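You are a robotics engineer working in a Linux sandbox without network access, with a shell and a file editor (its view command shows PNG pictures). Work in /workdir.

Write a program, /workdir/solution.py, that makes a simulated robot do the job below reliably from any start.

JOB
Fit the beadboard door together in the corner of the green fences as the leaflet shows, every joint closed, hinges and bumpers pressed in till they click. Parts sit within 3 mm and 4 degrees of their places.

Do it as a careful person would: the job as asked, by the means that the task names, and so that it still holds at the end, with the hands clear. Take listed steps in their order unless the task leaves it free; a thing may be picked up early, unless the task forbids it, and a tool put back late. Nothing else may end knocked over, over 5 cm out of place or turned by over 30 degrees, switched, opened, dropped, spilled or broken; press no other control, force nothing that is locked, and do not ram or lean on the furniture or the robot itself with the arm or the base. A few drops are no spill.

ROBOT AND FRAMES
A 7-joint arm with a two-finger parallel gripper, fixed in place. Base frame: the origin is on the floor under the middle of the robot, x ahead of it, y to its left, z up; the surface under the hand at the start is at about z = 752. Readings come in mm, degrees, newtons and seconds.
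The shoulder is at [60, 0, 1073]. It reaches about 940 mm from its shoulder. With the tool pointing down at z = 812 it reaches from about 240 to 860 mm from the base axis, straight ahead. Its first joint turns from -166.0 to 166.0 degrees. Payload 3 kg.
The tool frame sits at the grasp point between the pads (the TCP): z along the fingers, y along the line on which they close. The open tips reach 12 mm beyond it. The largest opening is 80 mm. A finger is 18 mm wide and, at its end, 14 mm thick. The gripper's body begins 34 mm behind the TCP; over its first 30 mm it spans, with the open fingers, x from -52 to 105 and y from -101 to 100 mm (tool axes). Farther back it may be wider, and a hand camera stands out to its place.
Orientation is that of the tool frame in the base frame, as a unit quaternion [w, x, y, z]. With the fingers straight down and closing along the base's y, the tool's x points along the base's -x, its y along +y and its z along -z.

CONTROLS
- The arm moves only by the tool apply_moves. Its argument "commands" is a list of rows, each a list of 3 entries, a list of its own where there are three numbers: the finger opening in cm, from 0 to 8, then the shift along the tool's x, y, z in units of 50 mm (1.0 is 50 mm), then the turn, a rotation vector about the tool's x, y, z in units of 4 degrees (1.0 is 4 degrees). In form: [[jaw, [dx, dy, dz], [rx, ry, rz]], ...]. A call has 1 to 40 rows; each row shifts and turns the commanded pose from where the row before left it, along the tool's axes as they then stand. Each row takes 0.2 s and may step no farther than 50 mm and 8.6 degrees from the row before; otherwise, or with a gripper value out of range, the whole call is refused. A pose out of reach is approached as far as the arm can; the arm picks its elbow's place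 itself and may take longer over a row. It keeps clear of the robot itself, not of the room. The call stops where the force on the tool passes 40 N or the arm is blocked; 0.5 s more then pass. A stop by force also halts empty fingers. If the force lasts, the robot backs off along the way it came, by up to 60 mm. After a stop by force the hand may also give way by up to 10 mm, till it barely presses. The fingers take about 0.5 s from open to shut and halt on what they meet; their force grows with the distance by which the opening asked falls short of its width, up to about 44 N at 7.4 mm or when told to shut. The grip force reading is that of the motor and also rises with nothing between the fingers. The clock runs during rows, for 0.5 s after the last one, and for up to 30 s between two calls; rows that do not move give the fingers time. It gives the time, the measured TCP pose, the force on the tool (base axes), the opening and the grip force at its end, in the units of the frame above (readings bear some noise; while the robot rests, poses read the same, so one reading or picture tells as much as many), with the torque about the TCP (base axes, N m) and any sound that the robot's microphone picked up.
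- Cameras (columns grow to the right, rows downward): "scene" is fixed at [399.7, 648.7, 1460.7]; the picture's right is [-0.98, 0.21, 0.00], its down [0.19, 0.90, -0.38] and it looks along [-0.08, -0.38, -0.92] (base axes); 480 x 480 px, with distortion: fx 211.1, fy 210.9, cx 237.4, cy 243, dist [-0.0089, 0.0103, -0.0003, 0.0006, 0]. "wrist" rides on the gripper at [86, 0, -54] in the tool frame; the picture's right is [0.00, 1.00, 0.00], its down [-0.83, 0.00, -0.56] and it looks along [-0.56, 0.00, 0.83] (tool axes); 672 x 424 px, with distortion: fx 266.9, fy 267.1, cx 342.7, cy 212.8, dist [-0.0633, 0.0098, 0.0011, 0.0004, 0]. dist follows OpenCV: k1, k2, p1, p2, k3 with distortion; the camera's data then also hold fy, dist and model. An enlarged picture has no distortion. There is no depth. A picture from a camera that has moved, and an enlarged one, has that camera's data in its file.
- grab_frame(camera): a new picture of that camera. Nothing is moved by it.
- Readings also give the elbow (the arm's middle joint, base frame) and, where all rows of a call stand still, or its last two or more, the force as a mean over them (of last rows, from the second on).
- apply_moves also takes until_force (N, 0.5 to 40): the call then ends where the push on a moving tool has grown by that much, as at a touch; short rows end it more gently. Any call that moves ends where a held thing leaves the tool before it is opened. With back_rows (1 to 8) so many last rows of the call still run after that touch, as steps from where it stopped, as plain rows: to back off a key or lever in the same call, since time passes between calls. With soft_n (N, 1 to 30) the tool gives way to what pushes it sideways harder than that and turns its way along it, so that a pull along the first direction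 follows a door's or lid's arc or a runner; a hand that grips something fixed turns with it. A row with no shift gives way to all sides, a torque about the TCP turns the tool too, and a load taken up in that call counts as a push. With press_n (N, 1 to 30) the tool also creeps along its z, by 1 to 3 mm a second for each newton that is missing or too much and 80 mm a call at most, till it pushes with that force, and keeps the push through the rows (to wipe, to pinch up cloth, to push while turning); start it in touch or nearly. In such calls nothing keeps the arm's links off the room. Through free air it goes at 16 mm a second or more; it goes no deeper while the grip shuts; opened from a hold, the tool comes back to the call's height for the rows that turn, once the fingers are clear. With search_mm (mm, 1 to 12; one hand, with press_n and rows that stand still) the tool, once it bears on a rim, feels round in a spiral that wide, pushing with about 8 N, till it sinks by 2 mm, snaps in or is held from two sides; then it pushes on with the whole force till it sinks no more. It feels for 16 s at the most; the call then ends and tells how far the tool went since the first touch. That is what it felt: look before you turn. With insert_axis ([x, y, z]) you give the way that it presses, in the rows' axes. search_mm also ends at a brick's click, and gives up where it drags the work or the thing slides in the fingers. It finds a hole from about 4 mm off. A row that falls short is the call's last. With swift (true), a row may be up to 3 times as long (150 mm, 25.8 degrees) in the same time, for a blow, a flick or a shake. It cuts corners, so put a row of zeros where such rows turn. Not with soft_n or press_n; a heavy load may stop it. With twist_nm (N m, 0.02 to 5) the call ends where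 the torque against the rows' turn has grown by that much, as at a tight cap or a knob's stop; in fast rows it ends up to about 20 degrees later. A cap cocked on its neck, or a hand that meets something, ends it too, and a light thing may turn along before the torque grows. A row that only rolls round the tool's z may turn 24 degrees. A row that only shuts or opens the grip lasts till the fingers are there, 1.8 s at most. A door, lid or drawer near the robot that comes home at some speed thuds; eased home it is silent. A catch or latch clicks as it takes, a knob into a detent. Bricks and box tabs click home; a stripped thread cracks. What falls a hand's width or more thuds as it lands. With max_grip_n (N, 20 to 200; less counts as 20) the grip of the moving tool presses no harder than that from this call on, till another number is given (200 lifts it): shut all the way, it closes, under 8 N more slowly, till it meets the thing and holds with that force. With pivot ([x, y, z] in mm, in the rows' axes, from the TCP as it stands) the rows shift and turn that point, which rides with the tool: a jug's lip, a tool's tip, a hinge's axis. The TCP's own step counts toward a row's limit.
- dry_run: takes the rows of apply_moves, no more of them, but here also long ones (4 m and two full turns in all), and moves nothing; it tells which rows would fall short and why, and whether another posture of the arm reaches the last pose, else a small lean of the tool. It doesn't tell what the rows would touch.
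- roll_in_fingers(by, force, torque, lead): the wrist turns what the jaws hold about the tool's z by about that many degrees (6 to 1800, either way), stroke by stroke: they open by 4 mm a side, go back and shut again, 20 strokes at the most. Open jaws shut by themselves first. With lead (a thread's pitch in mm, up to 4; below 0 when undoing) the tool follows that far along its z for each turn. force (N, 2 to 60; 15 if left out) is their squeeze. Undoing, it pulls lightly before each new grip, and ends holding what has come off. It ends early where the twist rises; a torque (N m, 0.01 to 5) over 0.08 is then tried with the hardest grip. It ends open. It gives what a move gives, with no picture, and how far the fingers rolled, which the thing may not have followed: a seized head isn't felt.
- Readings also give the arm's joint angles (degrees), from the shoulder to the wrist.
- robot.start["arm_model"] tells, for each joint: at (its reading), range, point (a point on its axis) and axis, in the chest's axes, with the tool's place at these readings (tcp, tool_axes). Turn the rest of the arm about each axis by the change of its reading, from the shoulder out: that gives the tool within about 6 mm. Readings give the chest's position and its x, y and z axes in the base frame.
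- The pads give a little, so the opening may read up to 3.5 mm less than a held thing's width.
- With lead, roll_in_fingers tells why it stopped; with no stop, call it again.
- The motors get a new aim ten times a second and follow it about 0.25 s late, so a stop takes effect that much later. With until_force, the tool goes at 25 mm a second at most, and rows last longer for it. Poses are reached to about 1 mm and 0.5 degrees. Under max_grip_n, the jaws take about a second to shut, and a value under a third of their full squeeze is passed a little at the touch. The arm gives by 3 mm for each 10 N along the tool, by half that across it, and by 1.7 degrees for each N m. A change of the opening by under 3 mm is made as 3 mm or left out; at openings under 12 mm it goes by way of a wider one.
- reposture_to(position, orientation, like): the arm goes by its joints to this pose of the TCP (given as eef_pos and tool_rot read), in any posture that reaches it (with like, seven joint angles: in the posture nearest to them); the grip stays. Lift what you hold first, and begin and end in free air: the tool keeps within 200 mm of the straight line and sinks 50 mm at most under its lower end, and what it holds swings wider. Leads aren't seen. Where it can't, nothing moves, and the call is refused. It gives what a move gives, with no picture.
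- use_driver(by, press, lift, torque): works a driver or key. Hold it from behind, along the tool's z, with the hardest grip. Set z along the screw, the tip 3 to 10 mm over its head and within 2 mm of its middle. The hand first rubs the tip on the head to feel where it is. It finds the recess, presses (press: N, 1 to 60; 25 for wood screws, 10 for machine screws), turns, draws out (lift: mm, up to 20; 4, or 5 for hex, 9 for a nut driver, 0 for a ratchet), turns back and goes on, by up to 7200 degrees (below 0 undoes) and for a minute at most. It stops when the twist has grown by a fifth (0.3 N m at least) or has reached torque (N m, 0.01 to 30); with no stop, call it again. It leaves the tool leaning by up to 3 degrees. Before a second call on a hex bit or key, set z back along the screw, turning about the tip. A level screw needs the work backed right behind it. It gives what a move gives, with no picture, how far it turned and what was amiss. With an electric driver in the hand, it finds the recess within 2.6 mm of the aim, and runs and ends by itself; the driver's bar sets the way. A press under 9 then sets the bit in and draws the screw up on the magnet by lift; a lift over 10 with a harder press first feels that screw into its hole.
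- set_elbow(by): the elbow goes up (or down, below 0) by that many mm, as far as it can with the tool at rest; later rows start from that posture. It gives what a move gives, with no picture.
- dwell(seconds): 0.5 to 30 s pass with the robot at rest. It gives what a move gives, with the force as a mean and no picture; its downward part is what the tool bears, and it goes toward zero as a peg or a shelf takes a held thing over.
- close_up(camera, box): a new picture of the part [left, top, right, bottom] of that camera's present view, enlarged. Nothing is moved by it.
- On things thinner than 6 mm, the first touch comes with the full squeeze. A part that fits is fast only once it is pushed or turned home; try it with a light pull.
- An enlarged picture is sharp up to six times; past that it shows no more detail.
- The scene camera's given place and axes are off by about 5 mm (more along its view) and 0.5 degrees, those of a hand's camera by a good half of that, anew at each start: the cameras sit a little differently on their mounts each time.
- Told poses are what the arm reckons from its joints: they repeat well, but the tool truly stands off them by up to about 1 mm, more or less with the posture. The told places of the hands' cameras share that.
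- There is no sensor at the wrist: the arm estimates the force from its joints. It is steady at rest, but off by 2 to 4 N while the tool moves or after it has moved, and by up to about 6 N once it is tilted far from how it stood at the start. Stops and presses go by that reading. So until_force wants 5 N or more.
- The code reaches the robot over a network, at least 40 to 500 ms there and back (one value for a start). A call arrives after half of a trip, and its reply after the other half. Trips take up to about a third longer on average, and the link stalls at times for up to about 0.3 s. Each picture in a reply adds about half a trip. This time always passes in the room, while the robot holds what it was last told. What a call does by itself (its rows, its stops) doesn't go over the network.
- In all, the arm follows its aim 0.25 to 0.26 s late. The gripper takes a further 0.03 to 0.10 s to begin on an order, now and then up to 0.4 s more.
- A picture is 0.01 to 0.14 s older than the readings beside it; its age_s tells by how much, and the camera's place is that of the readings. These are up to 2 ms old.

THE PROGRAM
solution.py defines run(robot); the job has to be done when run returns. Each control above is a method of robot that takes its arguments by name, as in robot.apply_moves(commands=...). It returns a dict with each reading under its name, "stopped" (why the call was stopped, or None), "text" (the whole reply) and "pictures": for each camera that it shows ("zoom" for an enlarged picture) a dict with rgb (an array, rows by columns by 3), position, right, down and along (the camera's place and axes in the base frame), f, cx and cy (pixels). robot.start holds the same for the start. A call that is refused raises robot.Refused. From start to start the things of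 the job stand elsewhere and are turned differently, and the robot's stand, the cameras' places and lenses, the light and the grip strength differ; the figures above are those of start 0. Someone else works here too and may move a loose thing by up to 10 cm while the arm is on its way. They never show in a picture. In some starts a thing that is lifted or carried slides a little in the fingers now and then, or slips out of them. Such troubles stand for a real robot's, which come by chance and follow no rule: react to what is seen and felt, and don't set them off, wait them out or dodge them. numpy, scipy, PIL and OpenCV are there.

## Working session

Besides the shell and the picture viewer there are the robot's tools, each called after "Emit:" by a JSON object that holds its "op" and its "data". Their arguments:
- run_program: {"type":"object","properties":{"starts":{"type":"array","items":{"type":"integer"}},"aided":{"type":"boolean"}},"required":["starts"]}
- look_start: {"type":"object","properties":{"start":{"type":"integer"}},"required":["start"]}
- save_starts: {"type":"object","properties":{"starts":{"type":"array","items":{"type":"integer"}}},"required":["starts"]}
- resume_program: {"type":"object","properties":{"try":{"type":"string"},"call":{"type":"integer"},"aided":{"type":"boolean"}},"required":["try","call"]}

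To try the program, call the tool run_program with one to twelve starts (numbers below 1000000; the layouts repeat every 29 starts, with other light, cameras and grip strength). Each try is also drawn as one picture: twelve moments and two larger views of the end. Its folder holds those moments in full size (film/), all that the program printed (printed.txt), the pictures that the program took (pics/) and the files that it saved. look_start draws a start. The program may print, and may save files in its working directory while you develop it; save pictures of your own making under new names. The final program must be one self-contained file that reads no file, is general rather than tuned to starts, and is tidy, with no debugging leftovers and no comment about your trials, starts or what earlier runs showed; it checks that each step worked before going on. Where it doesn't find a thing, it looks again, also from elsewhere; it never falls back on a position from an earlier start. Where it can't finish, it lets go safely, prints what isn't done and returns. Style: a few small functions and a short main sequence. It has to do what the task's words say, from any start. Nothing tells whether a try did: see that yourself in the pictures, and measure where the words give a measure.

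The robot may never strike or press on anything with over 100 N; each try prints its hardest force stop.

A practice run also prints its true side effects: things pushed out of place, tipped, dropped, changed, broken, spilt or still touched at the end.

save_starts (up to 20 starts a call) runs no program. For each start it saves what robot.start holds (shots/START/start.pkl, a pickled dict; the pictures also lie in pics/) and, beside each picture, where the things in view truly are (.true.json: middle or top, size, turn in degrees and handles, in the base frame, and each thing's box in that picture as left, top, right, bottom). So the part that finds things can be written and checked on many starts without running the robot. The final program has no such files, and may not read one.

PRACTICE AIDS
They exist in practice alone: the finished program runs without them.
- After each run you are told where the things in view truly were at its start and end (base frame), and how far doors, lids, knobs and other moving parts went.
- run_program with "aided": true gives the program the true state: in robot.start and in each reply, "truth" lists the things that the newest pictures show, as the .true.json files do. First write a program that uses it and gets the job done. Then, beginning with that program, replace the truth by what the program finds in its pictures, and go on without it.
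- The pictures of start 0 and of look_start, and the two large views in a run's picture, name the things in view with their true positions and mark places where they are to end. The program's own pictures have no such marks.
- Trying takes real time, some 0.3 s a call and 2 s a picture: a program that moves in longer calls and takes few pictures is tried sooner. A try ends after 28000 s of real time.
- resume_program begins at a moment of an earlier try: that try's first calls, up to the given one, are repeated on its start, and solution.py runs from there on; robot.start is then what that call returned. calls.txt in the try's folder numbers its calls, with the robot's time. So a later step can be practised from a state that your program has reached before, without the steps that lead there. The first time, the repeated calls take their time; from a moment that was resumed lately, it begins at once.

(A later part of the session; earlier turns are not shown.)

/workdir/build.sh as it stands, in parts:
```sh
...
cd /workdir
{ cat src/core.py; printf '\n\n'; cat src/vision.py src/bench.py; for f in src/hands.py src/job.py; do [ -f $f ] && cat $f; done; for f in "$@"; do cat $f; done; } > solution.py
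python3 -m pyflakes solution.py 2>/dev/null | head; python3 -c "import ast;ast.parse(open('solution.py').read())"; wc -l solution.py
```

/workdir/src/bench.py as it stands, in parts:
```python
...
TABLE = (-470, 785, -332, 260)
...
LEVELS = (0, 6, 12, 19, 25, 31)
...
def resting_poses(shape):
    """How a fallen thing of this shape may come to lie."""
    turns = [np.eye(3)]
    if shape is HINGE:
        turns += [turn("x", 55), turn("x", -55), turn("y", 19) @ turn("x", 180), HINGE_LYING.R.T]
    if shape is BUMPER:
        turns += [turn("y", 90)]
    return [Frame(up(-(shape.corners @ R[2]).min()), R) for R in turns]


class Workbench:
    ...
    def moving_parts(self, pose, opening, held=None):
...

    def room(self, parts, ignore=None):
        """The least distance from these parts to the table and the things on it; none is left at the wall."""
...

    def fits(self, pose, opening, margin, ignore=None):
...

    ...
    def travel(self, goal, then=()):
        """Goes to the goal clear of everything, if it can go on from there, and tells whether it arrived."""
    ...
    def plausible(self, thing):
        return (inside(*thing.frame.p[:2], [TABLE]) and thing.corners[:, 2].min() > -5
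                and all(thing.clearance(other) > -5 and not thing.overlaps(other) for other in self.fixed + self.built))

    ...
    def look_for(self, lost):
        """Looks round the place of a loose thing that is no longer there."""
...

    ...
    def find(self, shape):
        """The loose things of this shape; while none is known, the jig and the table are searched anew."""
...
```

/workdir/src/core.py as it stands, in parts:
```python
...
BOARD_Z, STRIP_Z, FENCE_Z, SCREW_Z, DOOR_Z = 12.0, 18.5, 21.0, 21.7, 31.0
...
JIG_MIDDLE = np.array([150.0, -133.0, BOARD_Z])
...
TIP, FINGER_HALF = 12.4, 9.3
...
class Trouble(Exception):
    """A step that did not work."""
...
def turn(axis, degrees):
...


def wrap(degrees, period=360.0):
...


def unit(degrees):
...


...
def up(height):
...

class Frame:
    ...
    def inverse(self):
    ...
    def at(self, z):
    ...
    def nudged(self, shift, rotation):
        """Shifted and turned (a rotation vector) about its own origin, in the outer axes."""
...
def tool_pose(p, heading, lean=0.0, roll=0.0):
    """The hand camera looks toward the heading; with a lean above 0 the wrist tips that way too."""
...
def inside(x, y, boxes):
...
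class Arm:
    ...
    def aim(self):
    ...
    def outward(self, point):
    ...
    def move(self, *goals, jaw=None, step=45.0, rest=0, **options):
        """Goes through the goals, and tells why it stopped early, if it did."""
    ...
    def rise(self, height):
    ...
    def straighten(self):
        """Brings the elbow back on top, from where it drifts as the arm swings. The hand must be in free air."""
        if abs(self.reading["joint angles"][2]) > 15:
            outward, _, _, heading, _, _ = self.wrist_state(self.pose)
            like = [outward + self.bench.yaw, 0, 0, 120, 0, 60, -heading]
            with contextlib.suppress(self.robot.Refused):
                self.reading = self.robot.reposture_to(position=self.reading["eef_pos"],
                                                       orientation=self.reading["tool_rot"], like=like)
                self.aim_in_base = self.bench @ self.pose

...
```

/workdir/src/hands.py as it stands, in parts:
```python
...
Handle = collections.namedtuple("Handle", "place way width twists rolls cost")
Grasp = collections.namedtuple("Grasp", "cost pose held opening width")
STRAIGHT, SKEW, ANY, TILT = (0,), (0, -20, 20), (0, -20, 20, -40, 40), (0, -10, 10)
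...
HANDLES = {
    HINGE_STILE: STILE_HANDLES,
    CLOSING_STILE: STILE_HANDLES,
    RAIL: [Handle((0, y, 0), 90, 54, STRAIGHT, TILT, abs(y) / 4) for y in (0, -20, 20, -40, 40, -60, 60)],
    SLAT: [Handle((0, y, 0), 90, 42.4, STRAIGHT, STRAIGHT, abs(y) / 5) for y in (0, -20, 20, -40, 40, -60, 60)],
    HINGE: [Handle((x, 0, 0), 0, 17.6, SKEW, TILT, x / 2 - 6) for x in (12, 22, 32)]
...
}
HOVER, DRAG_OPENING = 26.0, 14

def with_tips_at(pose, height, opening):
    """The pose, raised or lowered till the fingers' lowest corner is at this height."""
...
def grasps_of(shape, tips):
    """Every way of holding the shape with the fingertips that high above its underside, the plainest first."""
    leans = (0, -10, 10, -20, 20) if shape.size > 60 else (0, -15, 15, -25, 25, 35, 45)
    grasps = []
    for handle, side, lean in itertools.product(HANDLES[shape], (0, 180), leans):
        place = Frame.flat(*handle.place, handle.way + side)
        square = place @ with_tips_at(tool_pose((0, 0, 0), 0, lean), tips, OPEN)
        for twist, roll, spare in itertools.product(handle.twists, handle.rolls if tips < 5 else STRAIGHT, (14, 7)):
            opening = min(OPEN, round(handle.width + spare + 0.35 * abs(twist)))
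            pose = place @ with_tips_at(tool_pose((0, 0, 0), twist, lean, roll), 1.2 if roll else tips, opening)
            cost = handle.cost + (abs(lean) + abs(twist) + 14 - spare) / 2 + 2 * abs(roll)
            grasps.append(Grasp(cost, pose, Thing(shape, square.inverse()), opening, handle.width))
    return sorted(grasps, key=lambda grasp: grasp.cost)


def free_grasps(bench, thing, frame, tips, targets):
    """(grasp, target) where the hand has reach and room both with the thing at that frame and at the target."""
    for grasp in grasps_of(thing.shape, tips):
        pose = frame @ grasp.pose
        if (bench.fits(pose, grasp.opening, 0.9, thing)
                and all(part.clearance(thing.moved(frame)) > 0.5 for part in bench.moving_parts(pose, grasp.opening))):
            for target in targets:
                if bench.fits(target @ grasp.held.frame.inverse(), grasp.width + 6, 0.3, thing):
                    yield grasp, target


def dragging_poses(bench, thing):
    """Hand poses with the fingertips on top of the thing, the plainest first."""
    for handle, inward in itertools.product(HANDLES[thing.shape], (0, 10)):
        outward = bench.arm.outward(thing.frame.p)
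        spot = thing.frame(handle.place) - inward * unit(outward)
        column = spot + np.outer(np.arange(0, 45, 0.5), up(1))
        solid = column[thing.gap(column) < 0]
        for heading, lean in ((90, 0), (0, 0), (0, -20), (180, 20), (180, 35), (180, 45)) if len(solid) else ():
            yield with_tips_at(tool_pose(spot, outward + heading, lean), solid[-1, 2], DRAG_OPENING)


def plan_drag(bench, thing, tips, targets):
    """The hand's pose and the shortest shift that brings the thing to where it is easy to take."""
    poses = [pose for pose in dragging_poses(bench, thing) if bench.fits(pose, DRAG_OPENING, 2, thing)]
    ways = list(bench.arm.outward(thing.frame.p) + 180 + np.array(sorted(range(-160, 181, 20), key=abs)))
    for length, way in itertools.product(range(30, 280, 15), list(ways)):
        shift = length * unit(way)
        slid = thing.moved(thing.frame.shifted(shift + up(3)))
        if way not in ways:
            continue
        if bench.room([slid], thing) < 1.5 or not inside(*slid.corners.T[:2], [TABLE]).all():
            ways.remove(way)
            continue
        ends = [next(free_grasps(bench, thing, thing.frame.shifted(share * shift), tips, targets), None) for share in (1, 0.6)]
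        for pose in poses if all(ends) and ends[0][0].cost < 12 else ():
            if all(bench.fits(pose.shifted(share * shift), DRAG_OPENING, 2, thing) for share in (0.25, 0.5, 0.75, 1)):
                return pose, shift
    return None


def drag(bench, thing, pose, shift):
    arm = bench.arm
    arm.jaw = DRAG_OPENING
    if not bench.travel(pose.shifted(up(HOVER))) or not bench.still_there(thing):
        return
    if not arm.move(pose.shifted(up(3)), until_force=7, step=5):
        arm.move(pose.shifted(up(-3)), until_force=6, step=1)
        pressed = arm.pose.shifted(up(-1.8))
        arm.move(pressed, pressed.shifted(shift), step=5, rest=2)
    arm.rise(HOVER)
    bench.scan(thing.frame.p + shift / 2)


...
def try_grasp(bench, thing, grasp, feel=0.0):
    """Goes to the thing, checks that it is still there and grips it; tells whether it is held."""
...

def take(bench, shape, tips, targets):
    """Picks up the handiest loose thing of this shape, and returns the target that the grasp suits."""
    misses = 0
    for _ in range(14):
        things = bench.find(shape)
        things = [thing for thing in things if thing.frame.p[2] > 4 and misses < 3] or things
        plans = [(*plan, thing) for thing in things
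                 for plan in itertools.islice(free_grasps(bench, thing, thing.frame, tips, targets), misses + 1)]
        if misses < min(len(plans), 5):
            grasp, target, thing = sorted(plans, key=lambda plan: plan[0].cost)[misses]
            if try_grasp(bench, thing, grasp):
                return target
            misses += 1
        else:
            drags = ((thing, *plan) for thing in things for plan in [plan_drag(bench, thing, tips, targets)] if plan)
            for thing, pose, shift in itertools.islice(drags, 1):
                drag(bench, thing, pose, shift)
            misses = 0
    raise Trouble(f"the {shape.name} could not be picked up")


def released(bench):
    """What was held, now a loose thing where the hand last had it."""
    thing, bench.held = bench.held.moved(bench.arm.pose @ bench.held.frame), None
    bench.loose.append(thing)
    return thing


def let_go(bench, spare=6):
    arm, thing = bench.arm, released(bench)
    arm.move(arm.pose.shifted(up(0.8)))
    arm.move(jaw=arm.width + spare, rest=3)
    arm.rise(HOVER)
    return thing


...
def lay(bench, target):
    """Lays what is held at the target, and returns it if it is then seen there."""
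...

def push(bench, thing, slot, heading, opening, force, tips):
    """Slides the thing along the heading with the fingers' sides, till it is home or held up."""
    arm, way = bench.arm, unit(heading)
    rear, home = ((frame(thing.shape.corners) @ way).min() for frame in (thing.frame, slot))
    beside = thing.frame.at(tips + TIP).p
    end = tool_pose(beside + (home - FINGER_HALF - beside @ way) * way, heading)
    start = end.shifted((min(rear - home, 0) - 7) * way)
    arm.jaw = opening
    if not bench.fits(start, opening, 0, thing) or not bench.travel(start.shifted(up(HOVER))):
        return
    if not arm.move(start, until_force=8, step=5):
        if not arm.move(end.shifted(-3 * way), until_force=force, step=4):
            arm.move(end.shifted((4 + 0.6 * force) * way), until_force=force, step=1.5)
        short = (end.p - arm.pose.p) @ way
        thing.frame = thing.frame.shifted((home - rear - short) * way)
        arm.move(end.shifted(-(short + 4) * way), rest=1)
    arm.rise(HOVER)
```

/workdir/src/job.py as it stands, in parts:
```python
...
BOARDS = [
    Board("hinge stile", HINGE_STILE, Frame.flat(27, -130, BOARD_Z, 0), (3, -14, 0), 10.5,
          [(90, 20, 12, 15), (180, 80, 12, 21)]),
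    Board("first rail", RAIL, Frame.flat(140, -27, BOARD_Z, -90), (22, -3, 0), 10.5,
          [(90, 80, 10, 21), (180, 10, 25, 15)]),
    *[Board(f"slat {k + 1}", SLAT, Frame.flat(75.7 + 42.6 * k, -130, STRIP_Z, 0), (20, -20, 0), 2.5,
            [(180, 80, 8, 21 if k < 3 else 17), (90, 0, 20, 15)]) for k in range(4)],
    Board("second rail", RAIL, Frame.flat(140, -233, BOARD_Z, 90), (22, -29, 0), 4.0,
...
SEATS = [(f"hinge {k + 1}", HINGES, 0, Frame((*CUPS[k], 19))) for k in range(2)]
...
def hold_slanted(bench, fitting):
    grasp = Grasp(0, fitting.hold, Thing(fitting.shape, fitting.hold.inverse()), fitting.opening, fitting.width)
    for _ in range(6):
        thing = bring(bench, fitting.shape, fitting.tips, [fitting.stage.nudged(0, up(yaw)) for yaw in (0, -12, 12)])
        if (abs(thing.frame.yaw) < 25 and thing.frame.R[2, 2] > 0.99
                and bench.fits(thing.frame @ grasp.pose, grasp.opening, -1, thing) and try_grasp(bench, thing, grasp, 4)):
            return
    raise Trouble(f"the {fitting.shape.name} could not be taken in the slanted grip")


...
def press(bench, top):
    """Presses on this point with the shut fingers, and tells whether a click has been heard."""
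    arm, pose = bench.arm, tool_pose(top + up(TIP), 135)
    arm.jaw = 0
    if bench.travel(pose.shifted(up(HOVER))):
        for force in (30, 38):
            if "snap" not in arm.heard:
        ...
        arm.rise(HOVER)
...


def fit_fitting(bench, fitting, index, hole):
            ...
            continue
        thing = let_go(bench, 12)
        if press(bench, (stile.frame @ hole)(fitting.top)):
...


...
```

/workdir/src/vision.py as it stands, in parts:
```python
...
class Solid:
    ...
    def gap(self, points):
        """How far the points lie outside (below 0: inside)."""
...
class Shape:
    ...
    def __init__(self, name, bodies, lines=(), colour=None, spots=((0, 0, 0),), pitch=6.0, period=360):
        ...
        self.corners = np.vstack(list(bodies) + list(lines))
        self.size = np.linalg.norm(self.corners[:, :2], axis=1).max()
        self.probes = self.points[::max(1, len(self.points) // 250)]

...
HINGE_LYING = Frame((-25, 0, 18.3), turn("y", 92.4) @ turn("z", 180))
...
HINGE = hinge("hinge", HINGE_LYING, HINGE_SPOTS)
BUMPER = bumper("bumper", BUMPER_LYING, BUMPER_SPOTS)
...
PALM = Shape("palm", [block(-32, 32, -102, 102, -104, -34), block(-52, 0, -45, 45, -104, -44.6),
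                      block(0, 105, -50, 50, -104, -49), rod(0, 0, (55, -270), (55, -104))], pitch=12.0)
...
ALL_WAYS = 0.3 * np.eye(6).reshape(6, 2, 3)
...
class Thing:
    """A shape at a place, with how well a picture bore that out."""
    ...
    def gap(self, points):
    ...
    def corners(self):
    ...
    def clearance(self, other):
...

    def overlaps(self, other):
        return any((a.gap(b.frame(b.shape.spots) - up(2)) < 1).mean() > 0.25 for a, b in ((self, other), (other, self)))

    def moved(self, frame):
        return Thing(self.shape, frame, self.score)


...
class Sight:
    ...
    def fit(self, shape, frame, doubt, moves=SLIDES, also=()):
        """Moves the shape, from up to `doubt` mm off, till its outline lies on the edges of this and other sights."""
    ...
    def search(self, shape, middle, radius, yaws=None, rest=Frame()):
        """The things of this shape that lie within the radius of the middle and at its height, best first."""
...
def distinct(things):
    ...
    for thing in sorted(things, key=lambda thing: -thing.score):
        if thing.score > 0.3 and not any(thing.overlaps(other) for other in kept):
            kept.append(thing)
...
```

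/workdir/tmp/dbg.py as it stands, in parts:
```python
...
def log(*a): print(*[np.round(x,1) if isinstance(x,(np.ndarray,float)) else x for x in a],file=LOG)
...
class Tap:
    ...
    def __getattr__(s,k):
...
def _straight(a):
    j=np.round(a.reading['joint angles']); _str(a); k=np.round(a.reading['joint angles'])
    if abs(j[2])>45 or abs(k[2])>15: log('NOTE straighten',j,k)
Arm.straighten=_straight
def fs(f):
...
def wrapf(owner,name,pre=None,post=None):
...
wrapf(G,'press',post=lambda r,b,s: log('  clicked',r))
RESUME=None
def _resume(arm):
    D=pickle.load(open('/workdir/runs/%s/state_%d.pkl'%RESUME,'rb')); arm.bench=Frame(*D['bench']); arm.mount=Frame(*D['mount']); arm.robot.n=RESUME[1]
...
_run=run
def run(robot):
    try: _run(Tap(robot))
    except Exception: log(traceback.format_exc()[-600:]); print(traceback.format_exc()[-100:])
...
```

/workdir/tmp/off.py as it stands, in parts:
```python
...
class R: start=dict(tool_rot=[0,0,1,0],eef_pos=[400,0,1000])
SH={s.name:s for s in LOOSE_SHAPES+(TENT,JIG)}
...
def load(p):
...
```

View /workdir/tmp/m1.png

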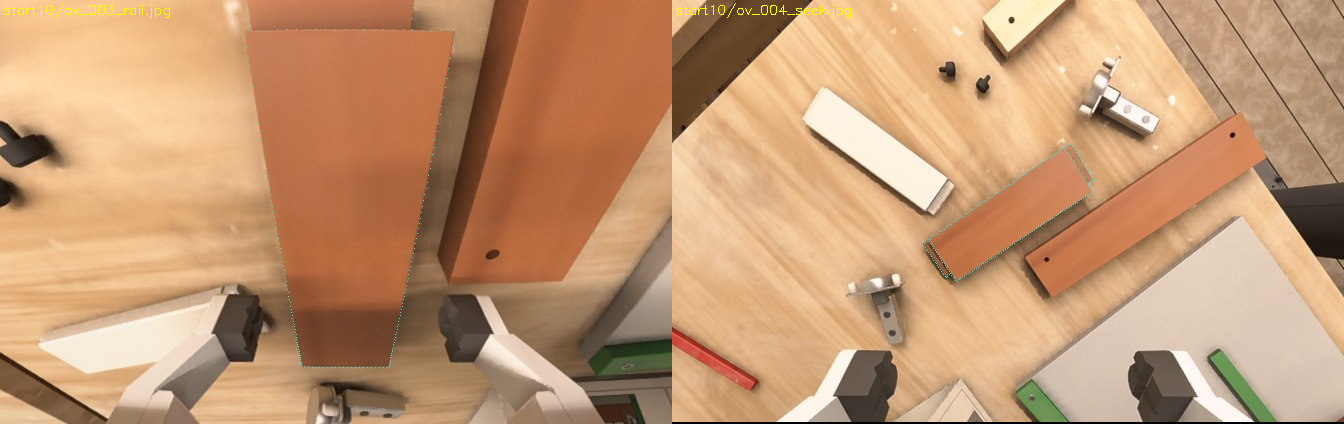

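```bash
cd /workdir && python3 - <<'E'
def sub(f,*pairs):
    s=open(f).read()
    for a,b in pairs:
        assert s.count(a)==1,(f,a,s.count(a)); s=s.replace(a,b)
    open(f,'w').write(s)
sub('src/core.py',('''["joint angles"][2]) > 15''','''["joint angles"][2]) > 35'''))
sub('src/vision.py',('''        return any((a.gap(b.frame(b.shape.spots) - up(2)) < 1).mean() > 0.25 for a, b in ((self, other), (other, self)))''',
'''        covered = [(a.gap(b.frame(b.shape.spots) - up(2)) < 1).mean() for a, b in ((self, other), (other, self))]
        return max(covered) > 0.25 or self.clearance(other) < -5'''))
sub('src/bench.py',('''all(thing.clearance(other) > -5 and not thing.overlaps(other) for other in self.fixed + self.built))''','''not any(map(thing.overlaps, self.fixed + self.built)))'''))
s=open('src/hands.py').read()
s=s.replace('"cost pose held opening width"','"cost margin pose held opening width"')
s=s.replace('''            grasps.append(Grasp(cost, pose, Thing(shape, square.inverse()), opening, handle.width))
''','''            grasps += [Grasp(cost + extra, margin, pose, Thing(shape, square.inverse()), opening, handle.width)
                       for extra, margin in ((0, 4.0), (12, 0.9))]
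''')
a=s.index("def free_grasps"); b=s.index("def dragging_poses")
s=s[:a]+'''def free_grasps(bench, thing, tips, targets, shift=0, limit=np.inf):
    """(grasp, target) where the hand has reach and room both at the thing, so shifted, and at the target."""
    shifted = thing.moved(thing.frame.shifted(shift))
    for grasp in itertools.takewhile(lambda grasp: grasp.cost < limit, grasps_of(thing.shape, tips)):
        pose = shifted.frame @ grasp.pose
        if (pose.R[2, 2] < -0.5 and bench.fits(pose.shifted(up(grasp.margin - 0.9)), grasp.opening, grasp.margin, thing)
                and bench.fits(pose, grasp.opening, -1, thing)
                and all(part.clearance(shifted) > 0.5 for part in bench.moving_parts(pose, grasp.opening))):
            for target in targets:
                if bench.fits(target @ grasp.held.frame.inverse(), grasp.width + 6, 0.3, thing):
                    yield grasp, target


'''+s[b:]
a=s.index("def plan_drag"); b=s.index("def drag(")
s=s[:a]+'''def plan_drag(bench, thing, tips, targets):
    """The hand's pose and the shortest shift that brings the thing to where it is easy to take."""
    poses = [pose for pose in dragging_poses(bench, thing) if bench.fits(pose, DRAG_OPENING, 2, thing)][:12]
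    ways = list(bench.arm.outward(thing.frame.p) + 180 + np.array(sorted(range(-160, 181, 20), key=abs)))
    for length in (30, 45, 60, 80, 100, 125, 150, 180, 220) if poses else ():
        for way in list(ways):
            shift = length * unit(way)
            slid = [thing.moved(thing.frame.shifted(share * shift + up(3))) for share in (0.5, 1)]
            if bench.room(slid, thing) < 1.5 or not inside(*slid[1].corners.T[:2], [TABLE]).all():
                ways.remove(way)
            elif all(any(free_grasps(bench, thing, tips, targets, share * shift, limit))
                     for share, limit in ((1, 12), (0.6, 25))):
                for pose in poses:
                    if all(bench.fits(pose.shifted(shift * k / 4), DRAG_OPENING, 2, thing) for k in range(1, 5)):
                        return thing, pose, shift
    return None


'''+s[b:]
a=s.index("def take("); b=s.index("def released")
s=s[:a]+'''def take(bench, shape, tips, targets):
    """Picks up the handiest loose thing of this shape, and returns the target that the grasp suits."""
    misses, stuck = 0, False
    for _ in range(16):
        things = bench.find(shape)
        things = [thing for thing in things if thing.frame.p[2] > 4] or things
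        plans = [(*plan, thing) for thing in things
                 for plan in itertools.islice(free_grasps(bench, thing, tips, targets), misses + 1)]
        if misses < min(len(plans), 6):
            grasp, target, thing = sorted(plans, key=lambda plan: plan[0].cost)[misses]
            if try_grasp(bench, thing, grasp):
                return target
            misses += 1
        elif plan := next(filter(None, (plan_drag(bench, thing, tips, targets) for thing in things)), None):
            drag(bench, *plan)
            misses = 0
        elif stuck:
            break
        else:
            bench.look_for(things[0])
            misses, stuck = 0, True
    raise Trouble(f"the {shape.name} could not be picked up")


'''+s[b:]
s=s.replace('''def let_go(bench, spare=6):''','''def let_go(bench, spare=6, rise=HOVER):''').replace('''    arm.move(jaw=arm.width + spare, rest=3)
    arm.rise(HOVER)''','''    arm.move(jaw=arm.width + spare, rest=3)
    arm.rise(rise)''')
a=s.index("def push(")
s=s[:a]+'''def push(bench, thing, slot, heading, opening, force, tips):
    """Slides the thing along the heading with the fingers' sides, till it is home or held up."""
    arm, way = bench.arm, unit(heading)
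    rear, home = ((frame(thing.shape.corners) @ way).min() for frame in (thing.frame, slot))
    beside, run_up = thing.frame.at(0).p, max(home - rear, 0) + 7
    ends = [with_tips_at(tool_pose(beside + (home - FINGER_HALF - beside @ way) * way, heading, 0, roll), tips, opening)
            for roll in (0, -6, 6, -12, 12, -18, 18)]
    end = max(ends, key=lambda end: min(6, bench.room([Thing(PALM, end.shifted(-k * way)) for k in (0, run_up)])))
    start, near, eased = (end.shifted(-length * way) for length in (run_up, 9, 12))
    arm.jaw = opening
    if not bench.fits(start, opening, -1, thing) or not bench.travel(start.shifted(up(HOVER))):
        return
    if not arm.move(start, until_force=8, step=5):
        pause = [near, near, eased, eased] if run_up > 20 else []  # lets a slat that hangs off the strips tip flat
        if not arm.move(*pause, end.shifted(-3 * way), until_force=force, step=4):
            arm.move(end.shifted((4 + 0.6 * force) * way), until_force=force, step=1.5)
        short = (end.p - arm.pose.p) @ way
        thing.frame = thing.frame.shifted((home - rear - short) * way)
        arm.move(end.shifted(-(short + 4) * way), rest=1)
    arm.rise(HOVER)
'''
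open('src/hands.py','w').write(s)
sub('src/job.py',('21 if k < 3 else 17','21 if k < 3 else 20'),('let_go(bench, 12)','let_go(bench, 12, HOVER + fitting.top[2] / 3)'),('Grasp(0, fitting.hold','Grasp(0, 0, fitting.hold'))
sub('tmp/dbg.py',("abs(j[2])>45 or abs(k[2])>15","abs(j[2])>55 or abs(k[2])>35"),
("def run(robot):\n","""def _dog(*a): raise KeyError('cpu watchdog')
def run(robot):
    import signal,resource
    try: signal.signal(signal.SIGVTALRM,_dog); signal.setitimer(signal.ITIMER_VIRTUAL,500)
    except Exception as e: log('NOTE no watchdog',e); resource.setrlimit(resource.RLIMIT_CPU,(700,700))
"""))
E
cat > tmp/t12.py <<'E'
exec(open('/workdir/tmp/off.py').read())
for f in sorted(glob.glob('/workdir/runs/025*/')):
    b=load(min(glob.glob(f+'state*'),key=lambda p:int(p.split('_')[-1][:-4]))); o=[]; t0=time.time()
    J=[(B.shape,B.tips,[B.slot.nudged(B.offset, up(yaw)) for yaw in range(0, 360, B.shape.period)],B.slot) for B in BOARDS]+[(F.shape,F.tips,[F.stage.nudged(0, up(yaw)) for yaw in (0, -12, 12)],None) for _,F,_,_ in SEATS]
    for sh,tips,T,slot in J:
        c=[(next(free_grasps(b,t,tips,T),None),t) for t in b.loose if t.shape is sh]
        g,t=min(c,key=lambda c:c[0][0].cost if c[0] else 1e3)
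        if not g:
            d=plan_drag(b,t,tips,T); o.append('%s drag %s'%(sh.name,d[2][:2].round()) if d else 'NO DRAG '+sh.name)
        elif g[0].cost>10: o.append('%s c%d m%d'%(sh.name,g[0].cost,g[0].margin))
        b.loose.remove(t)
        if slot: b.built.append(t.moved(slot))
    print(f[-8:],'; '.join(o),round(time.time()-t0))
E
timeout 500 python3 tmp/t12.py; ./build.sh tmp/dbg.py
```

```text
_start0/ hinge stile c15 m0; slat drag [60.  1.] 1
_start1/ slat drag [ 36. -71.]; rail c15 m4 0
start10/ hinge c37 m4 0
_start2/ hinge c12 m4; bumper c12 m4 0
_start3/  0
_start4/ hinge c42 m4 0
_start5/  0
_start6/ slat drag [ 19. -23.]; rail c20 m4 1
1427 solution.py
```

```bash
cd /workdir && cat > tmp/t13.py <<'E'
exec(open('/workdir/tmp/off.py').read())
def stable(shape):
    vols=np.array([s.hull.volume for s in shape.solids]); com=sum(v*s.corners.mean(0) for v,s in zip(vols,shape.solids))/vols.sum()
    print(shape.name,'com',com)
    P=shape.corners; rng=np.random.default_rng(0); D=rng.normal(size=(3000,3)); D/=np.linalg.norm(D,axis=1)[:,None]
    h=lambda D:((P-com)@D.T).max(0)
    for it in range(600):
        E=D+rng.normal(size=D.shape)*(0.05 if it<300 else 0.01); E/=np.linalg.norm(E,axis=1)[:,None]; m=h(E)<h(D); D[m]=E[m]
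    C=[]
    for d in D:
        for c in C:
            if c[0]@d>0.985: c[1]+=1; break
        else: C.append([d,1])
    for d,n in sorted(C,key=lambda c:-c[1])[:12]: print('  down',(d*100).round(),'roll %d pitch %d'%(np.degrees(np.arctan2(-d[1],-d[2])),np.degrees(np.arcsin(d[0]))),'%d%%'%(n/30),'h %.1f'%h(d[None])[0])
stable(HINGE); stable(BUMPER)
E
python3 tmp/t13.py; python3 tmp/ov.py '025_start[356]' 'ov_0[345]*seek*' 4 480
```

```text
hinge com [-9.  -0.  14.5]
  down [  -0.   -1. -100.] roll 0 pitch 0 34% h 15.3
  down [34. -0. 94.] roll 179 pitch 19 34% h 16.9
  down [-100.    0.    4.] roll -178 pitch -87 8% h 27.7
  down [32. 95. -2.] roll -89 pitch 18 6% h 24.9
  down [ 31. -95.  -2.] roll 88 pitch 18 6% h 25.0
  down [ -3.  38. -92.] roll -22 pitch -1 4% h 15.8
  down [ -3. -38. -92.] roll 22 pitch -1 3% h 15.8
  down [ -2.  18. -98.] roll -10 pitch -1 0% h 15.6
  down [ -2. -21. -98.] roll 12 pitch -1 0% h 15.6
  down [ 40. -59.  70.] roll 140 pitch 23 0% h 25.7
bumper com [-0.7 -0.   6.5]
  down [100.   0.  -0.] roll -61 pitch 89 15% h 5.5
  down [-0. 13. 99.] roll -172 pitch 0 2% h 6.4
  down [ -0.  99. -13.] roll -82 pitch 0 2% h 6.4
  down [ -0. -92. -38.] roll 67 pitch 0 2% h 6.4
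  down [ -0. -38.  92.] roll 157 pitch 0 2% h 6.4
  down [  0.  92. -38.] roll -67 pitch 0 2% h 6.4
  down [  0. -79.  61.] roll 127 pitch 0 2% h 6.4
  down [ -0. -38. -92.] roll 22 pitch 0 2% h 6.4
  down [ -0. -13.  99.] roll 172 pitch 0 1% h 6.4
  down [  0. -61.  79.] roll 142 pitch 0 1% h 6.4
  down [ 0. 61. 79.] roll -142 pitch 0 1% h 6.4
  down [  0.  79. -61.] roll -52 pitch 0 1% h 6.4
10
```

View /workdir/tmp/m1.png

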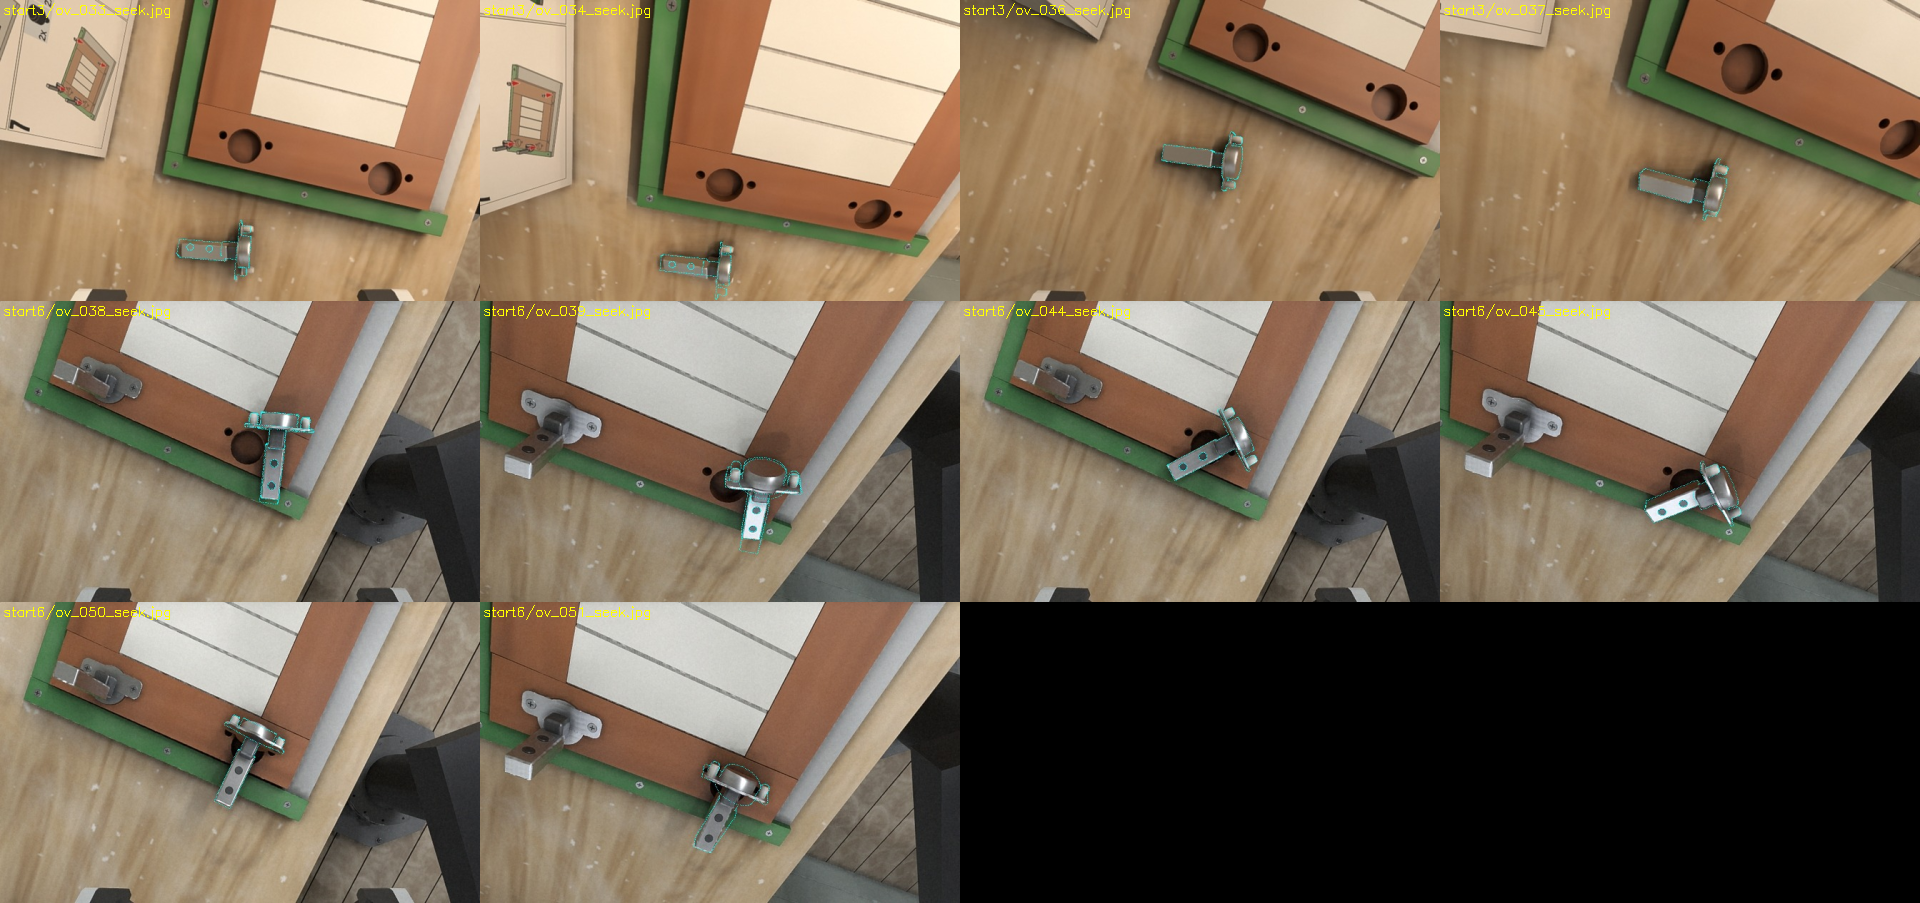

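```bash
cd /workdir && python3 - <<'E'
s=open('src/bench.py').read()
s=s.replace('''[turn("x", 55), turn("x", -55), turn("y", 19) @ turn("x", 180), HINGE_LYING.R.T]''','''[turn("y", 19) @ turn("x", roll) for roll in (90, 180, 270)] + [HINGE_LYING.R.T]''')
open('src/bench.py','w').write(s)
E
cat > tmp/t14.py <<'E'
exec(open('/workdir/tmp/off.py').read())
def truth(b,sh,m):
    c=[(b.arm.bench.inverse()(x['centre']),wrap(x['yaw']-b.arm.bench.yaw),x['tilt']) for x in b.D['truth'] if x['name'].endswith(sh.name.split()[-1])]
    return min(c,key=lambda c:np.linalg.norm((c[0]-m)[:2])) if c else (np.zeros(3),0,0)
for f in sorted(glob.glob('/workdir/runs/'+sys.argv[1]+'/seek*')):
    b=load(f); sh=SH[b.D['shape']]
    if sh is not HINGE: continue
    m=b.D['middle']*(1,1,0); S=b.sights; c,y,tl=truth(b,sh,m); t0=time.time()
    G=[(k,lv,t) for lv in LEVELS for k,rest in enumerate(resting_poses(sh)) for t in S[0].search(sh,m+up(lv),110,rest=rest)]
    t1=time.time(); o=[]
    for k,lv,t in G:
        u=t
        for d in (12,4): u=S[0].fit(sh,u.frame,d,ALL_WAYS,S[1:])
        F=u.frame@HINGE_LYING; o.append((u.score,k,lv,t.score,np.linalg.norm(F((0,0,29))-c),np.degrees(np.arccos(F.R[2,2])),b.plausible(u)))
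    print(f[-28:],'T',c.round(),tl,len(G),'%.0f %.0f'%(t1-t0,time.time()-t1))
    for r in sorted(o,reverse=True)[:3]+[min(o,key=lambda r:r[4])]: print('    %.2f rest%d lv%d from %.2f err %.1f tilt %.0f %s'%r)
E
timeout 550 python3 tmp/t14.py '025_start[0356]'
```

```text
runs/025_start0/seek_429.pkl T [-69. -70.  18.] 92 33 8 3
    0.84 rest0 lv25 from 0.54 err 0.9 tilt 92 True
    0.84 rest0 lv19 from 0.67 err 1.0 tilt 92 True
    0.84 rest0 lv0 from 0.92 err 1.0 tilt 92 True
    0.84 rest0 lv25 from 0.54 err 0.9 tilt 92 True
runs/025_start3/seek_397.pkl T [-65. -69.  18.] 92 30 8 2
    0.88 rest0 lv25 from 0.63 err 1.0 tilt 92 True
    0.88 rest0 lv19 from 0.71 err 1.0 tilt 92 True
    0.88 rest0 lv12 from 0.81 err 1.0 tilt 92 True
    0.88 rest0 lv25 from 0.63 err 1.0 tilt 92 True
runs/025_start3/seek_452.pkl T [ 21. -58.  48.] 93 33 7 2
    0.87 rest0 lv25 from 0.78 err 1.7 tilt 94 True
    0.85 rest0 lv12 from 0.61 err 1.5 tilt 94 True
    0.85 rest0 lv31 from 0.81 err 1.5 tilt 94 True
    0.85 rest0 lv19 from 0.73 err 1.5 tilt 94 True
runs/025_start3/seek_512.pkl T [-96. -52.  10.] 107 31 8 2
    0.61 rest1 lv19 from 0.47 err 16.6 tilt 94 False
    0.60 rest1 lv25 from 0.48 err 16.8 tilt 93 False
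    0.58 rest2 lv0 from 0.51 err 7.3 tilt 98 False
    0.51 rest2 lv6 from 0.70 err 1.7 tilt 108 True
runs/025_start3/seek_531.pkl T [-96. -52.  10.] 107 35 8 2
    0.79 rest2 lv19 from 0.69 err 1.5 tilt 108 True
    0.79 rest2 lv12 from 0.73 err 1.5 tilt 108 True
    0.79 rest2 lv0 from 0.79 err 1.5 tilt 108 True
    0.79 rest2 lv19 from 0.69 err 1.5 tilt 108 True
runs/025_start5/seek_399.pkl T [  4. -55.  48.] 69 44 9 3
    0.92 rest0 lv19 from 0.72 err 1.1 tilt 69 False
    0.92 rest0 lv12 from 0.71 err 1.1 tilt 69 False
    0.92 rest0 lv6 from 0.69 err 1.1 tilt 69 False
    0.92 rest0 lv12 from 0.71 err 1.1 tilt 69 False
runs/025_start6/seek_428.pkl T [  8. -50.  47.] 91 37 8 3
    0.90 rest0 lv19 from 0.82 err 1.2 tilt 92 True
    0.90 rest0 lv31 from 0.89 err 1.2 tilt 92 True
    0.90 rest0 lv25 from 0.86 err 1.2 tilt 92 True
    0.90 rest0 lv12 from 0.71 err 1.1 tilt 92 True
runs/025_start6/seek_484.pkl T [  8. -50.  47.] 91 44 8 3
    0.91 rest0 lv19 from 0.79 err 1.0 tilt 92 True
    0.91 rest0 lv31 from 0.89 err 1.0 tilt 92 True
    0.91 rest0 lv12 from 0.72 err 1.0 tilt 92 True
    0.91 rest0 lv31 from 0.89 err 1.0 tilt 92 True
runs/025_start6/seek_582.pkl T [  23. -234.   48.] 93 41 8 3
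    0.88 rest0 lv19 from 0.85 err 1.2 tilt 94 True
    0.88 rest0 lv25 from 0.89 err 1.2 tilt 94 True
    0.88 rest0 lv31 from 0.89 err 1.2 tilt 94 True
    0.88 rest0 lv19 from 0.85 err 1.2 tilt 94 True
runs/025_start6/seek_639.pkl T [  17. -207.   48.] 93 39 8 3
    0.90 rest0 lv25 from 0.91 err 1.4 tilt 94 True
    0.90 rest0 lv12 from 0.73 err 1.4 tilt 94 True
    0.90 rest0 lv31 from 0.91 err 1.4 tilt 94 True
    0.90 rest0 lv12 from 0.73 err 1.4 tilt 94 True
runs/025_start6/seek_709.pkl T [   5. -207.   48.] 74 43 7 3
    0.86 rest0 lv12 from 0.69 err 0.9 tilt 75 False
    0.86 rest0 lv19 from 0.71 err 1.3 tilt 74 False
    0.86 rest0 lv25 from 0.75 err 1.3 tilt 74 False
    0.86 rest0 lv12 from 0.69 err 0.9 tilt 75 False
```

```bash
cd /workdir && cat > tmp/ed.py <<'E'
def sub(f,*pairs):
    f='/workdir/'+f; s=open(f).read()
    for a,b in pairs:
        assert s.count(a)==1,(f,a,s.count(a)); s=s.replace(a,b)
    open(f,'w').write(s)
def between(f,a,b,new):
    f='/workdir/'+f; s=open(f).read(); i=s.index(a); j=s.index(b,i) if b else len(s)
    open(f,'w').write(s[:i]+new+s[j:])
E
python3 - <<'E'
exec(open('/workdir/tmp/ed.py').read())
between('src/vision.py','    def overlaps(','    def moved','''    def overlaps(self, other):
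        return any((a.gap(b.frame(b.shape.core)) < -1).mean() > 0.25 for a, b in ((self, other), (other, self)))

''')
sub('src/vision.py',("        self.size = np","        self.core = (self.spots + self.corners.mean(0)) / 2\n        self.size = np"),
("not any(thing.overlaps(other) for other in kept)","not any(thing.overlaps(other) or thing.clearance(other) < -5 for other in kept)"))
sub('src/hands.py',('''def take(bench''','''def turn_over(bench, thing):
    """Takes a fitting that lies the wrong way up with the hand tilted, and sets it on the door tilted the other way."""
    (before, after, twists), handle = TUMBLES[thing.shape], HANDLES[thing.shape][0]
    spot, opening = thing.frame(handle.place + up(7)), handle.width + 16
    for twist, heading in itertools.product(twists, (0, 90, 180)):
        pose = with_tips_at(tool_pose(spot, thing.frame.yaw + twist, before), thing.corners[:, 2].min() + 1.5, opening)
        grasp = Grasp(0, 0, thing.frame.inverse() @ pose, thing.moved(pose.inverse() @ thing.frame), opening, handle.width)
        end = tool_pose(JIG_MIDDLE, heading, after)
        lowest = min(part.corners[:, 2].min() for part in bench.moving_parts(end, opening, grasp.held))
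        end = end.shifted(up(DOOR_Z + 1 - lowest))
        if bench.fits(pose, opening, 0, thing) and bench.fits(end, opening, 0, thing):
            if try_grasp(bench, thing, grasp):
                lay(bench, end @ grasp.held.frame)
            return True
    return False


def take(bench'''),
('''        elif plan := next(''','''        elif shape in TUMBLES and things[0].frame.R[2, 2] < 0.5 and turn_over(bench, things[0]):
            misses = 0
        elif plan := next('''),
('HOVER, DRAG_OPENING =','''# To turn a fitting over: the hand's lean before and after, and its headings from the fitting's tail.
TUMBLES = {HINGE: (35, -45, SKEW), BUMPER: (-25, 50, range(0, 360, 45))}
HOVER, DRAG_OPENING ='''),
('spare=6, rise=HOVER','spare=6'),('arm.rise(rise)','arm.rise(HOVER)'))
sub('src/job.py',('let_go(bench, 12, HOVER + fitting.top[2] / 3)','let_go(bench, 12)'),
('''    arm.jaw = 0
    if bench.travel(pose''','''    arm.move(arm.aim.at(max(arm.aim.p[2], top[2] + 35)), rest=1)
    arm.jaw = 0
    if bench.travel(pose'''))
sub('tmp/dbg.py',("RESUME=None\n","""wrapf(G,'turn_over',lambda b,t: log('  NOTE turn over',fs(t.frame)),lambda r,b,t: r or log('  NOTE no turn'))
RESUME=None; DROPS=0; RNG=None
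def _c0(b,place):
    global RNG
    RNG=RNG or np.random.default_rng(int(abs(b.arm.bench.p[0])*1000))
    p=DROPS[b.held.shape.name] if isinstance(DROPS,dict) else DROPS
    b.arm.robot.drop=RNG.random() if RNG.random()<p else None
    b._w=b.arm.width
wrapf(G,'carry',_c0)
def _am(s,commands,**k):
    f=Tap.__getattr__(s,'apply_moves'); d=s.__dict__.pop('drop',None)
    if d is None: return f(commands=commands,**k)
    n=max(1,int(d*(len(commands)-2))); rows=[[min(8,s.wide/10+1.2) if i>=n else c[0],c[1],c[2]] for i,c in enumerate(commands[:n+2])]
    f(commands=rows); r=f(commands=[[0,[0,0,0],[0,0,0]]]*5); r['stopped']='FORCED drop %d/%d'%(n,len(commands)); return r
Tap.apply_moves=_am
wrapf(G,'carry',lambda b,p: setattr(b.arm.robot,'wide',b.arm.width))
"""))
E
./build.sh tmp/dbg.py
```

```text
1464 solution.py
```

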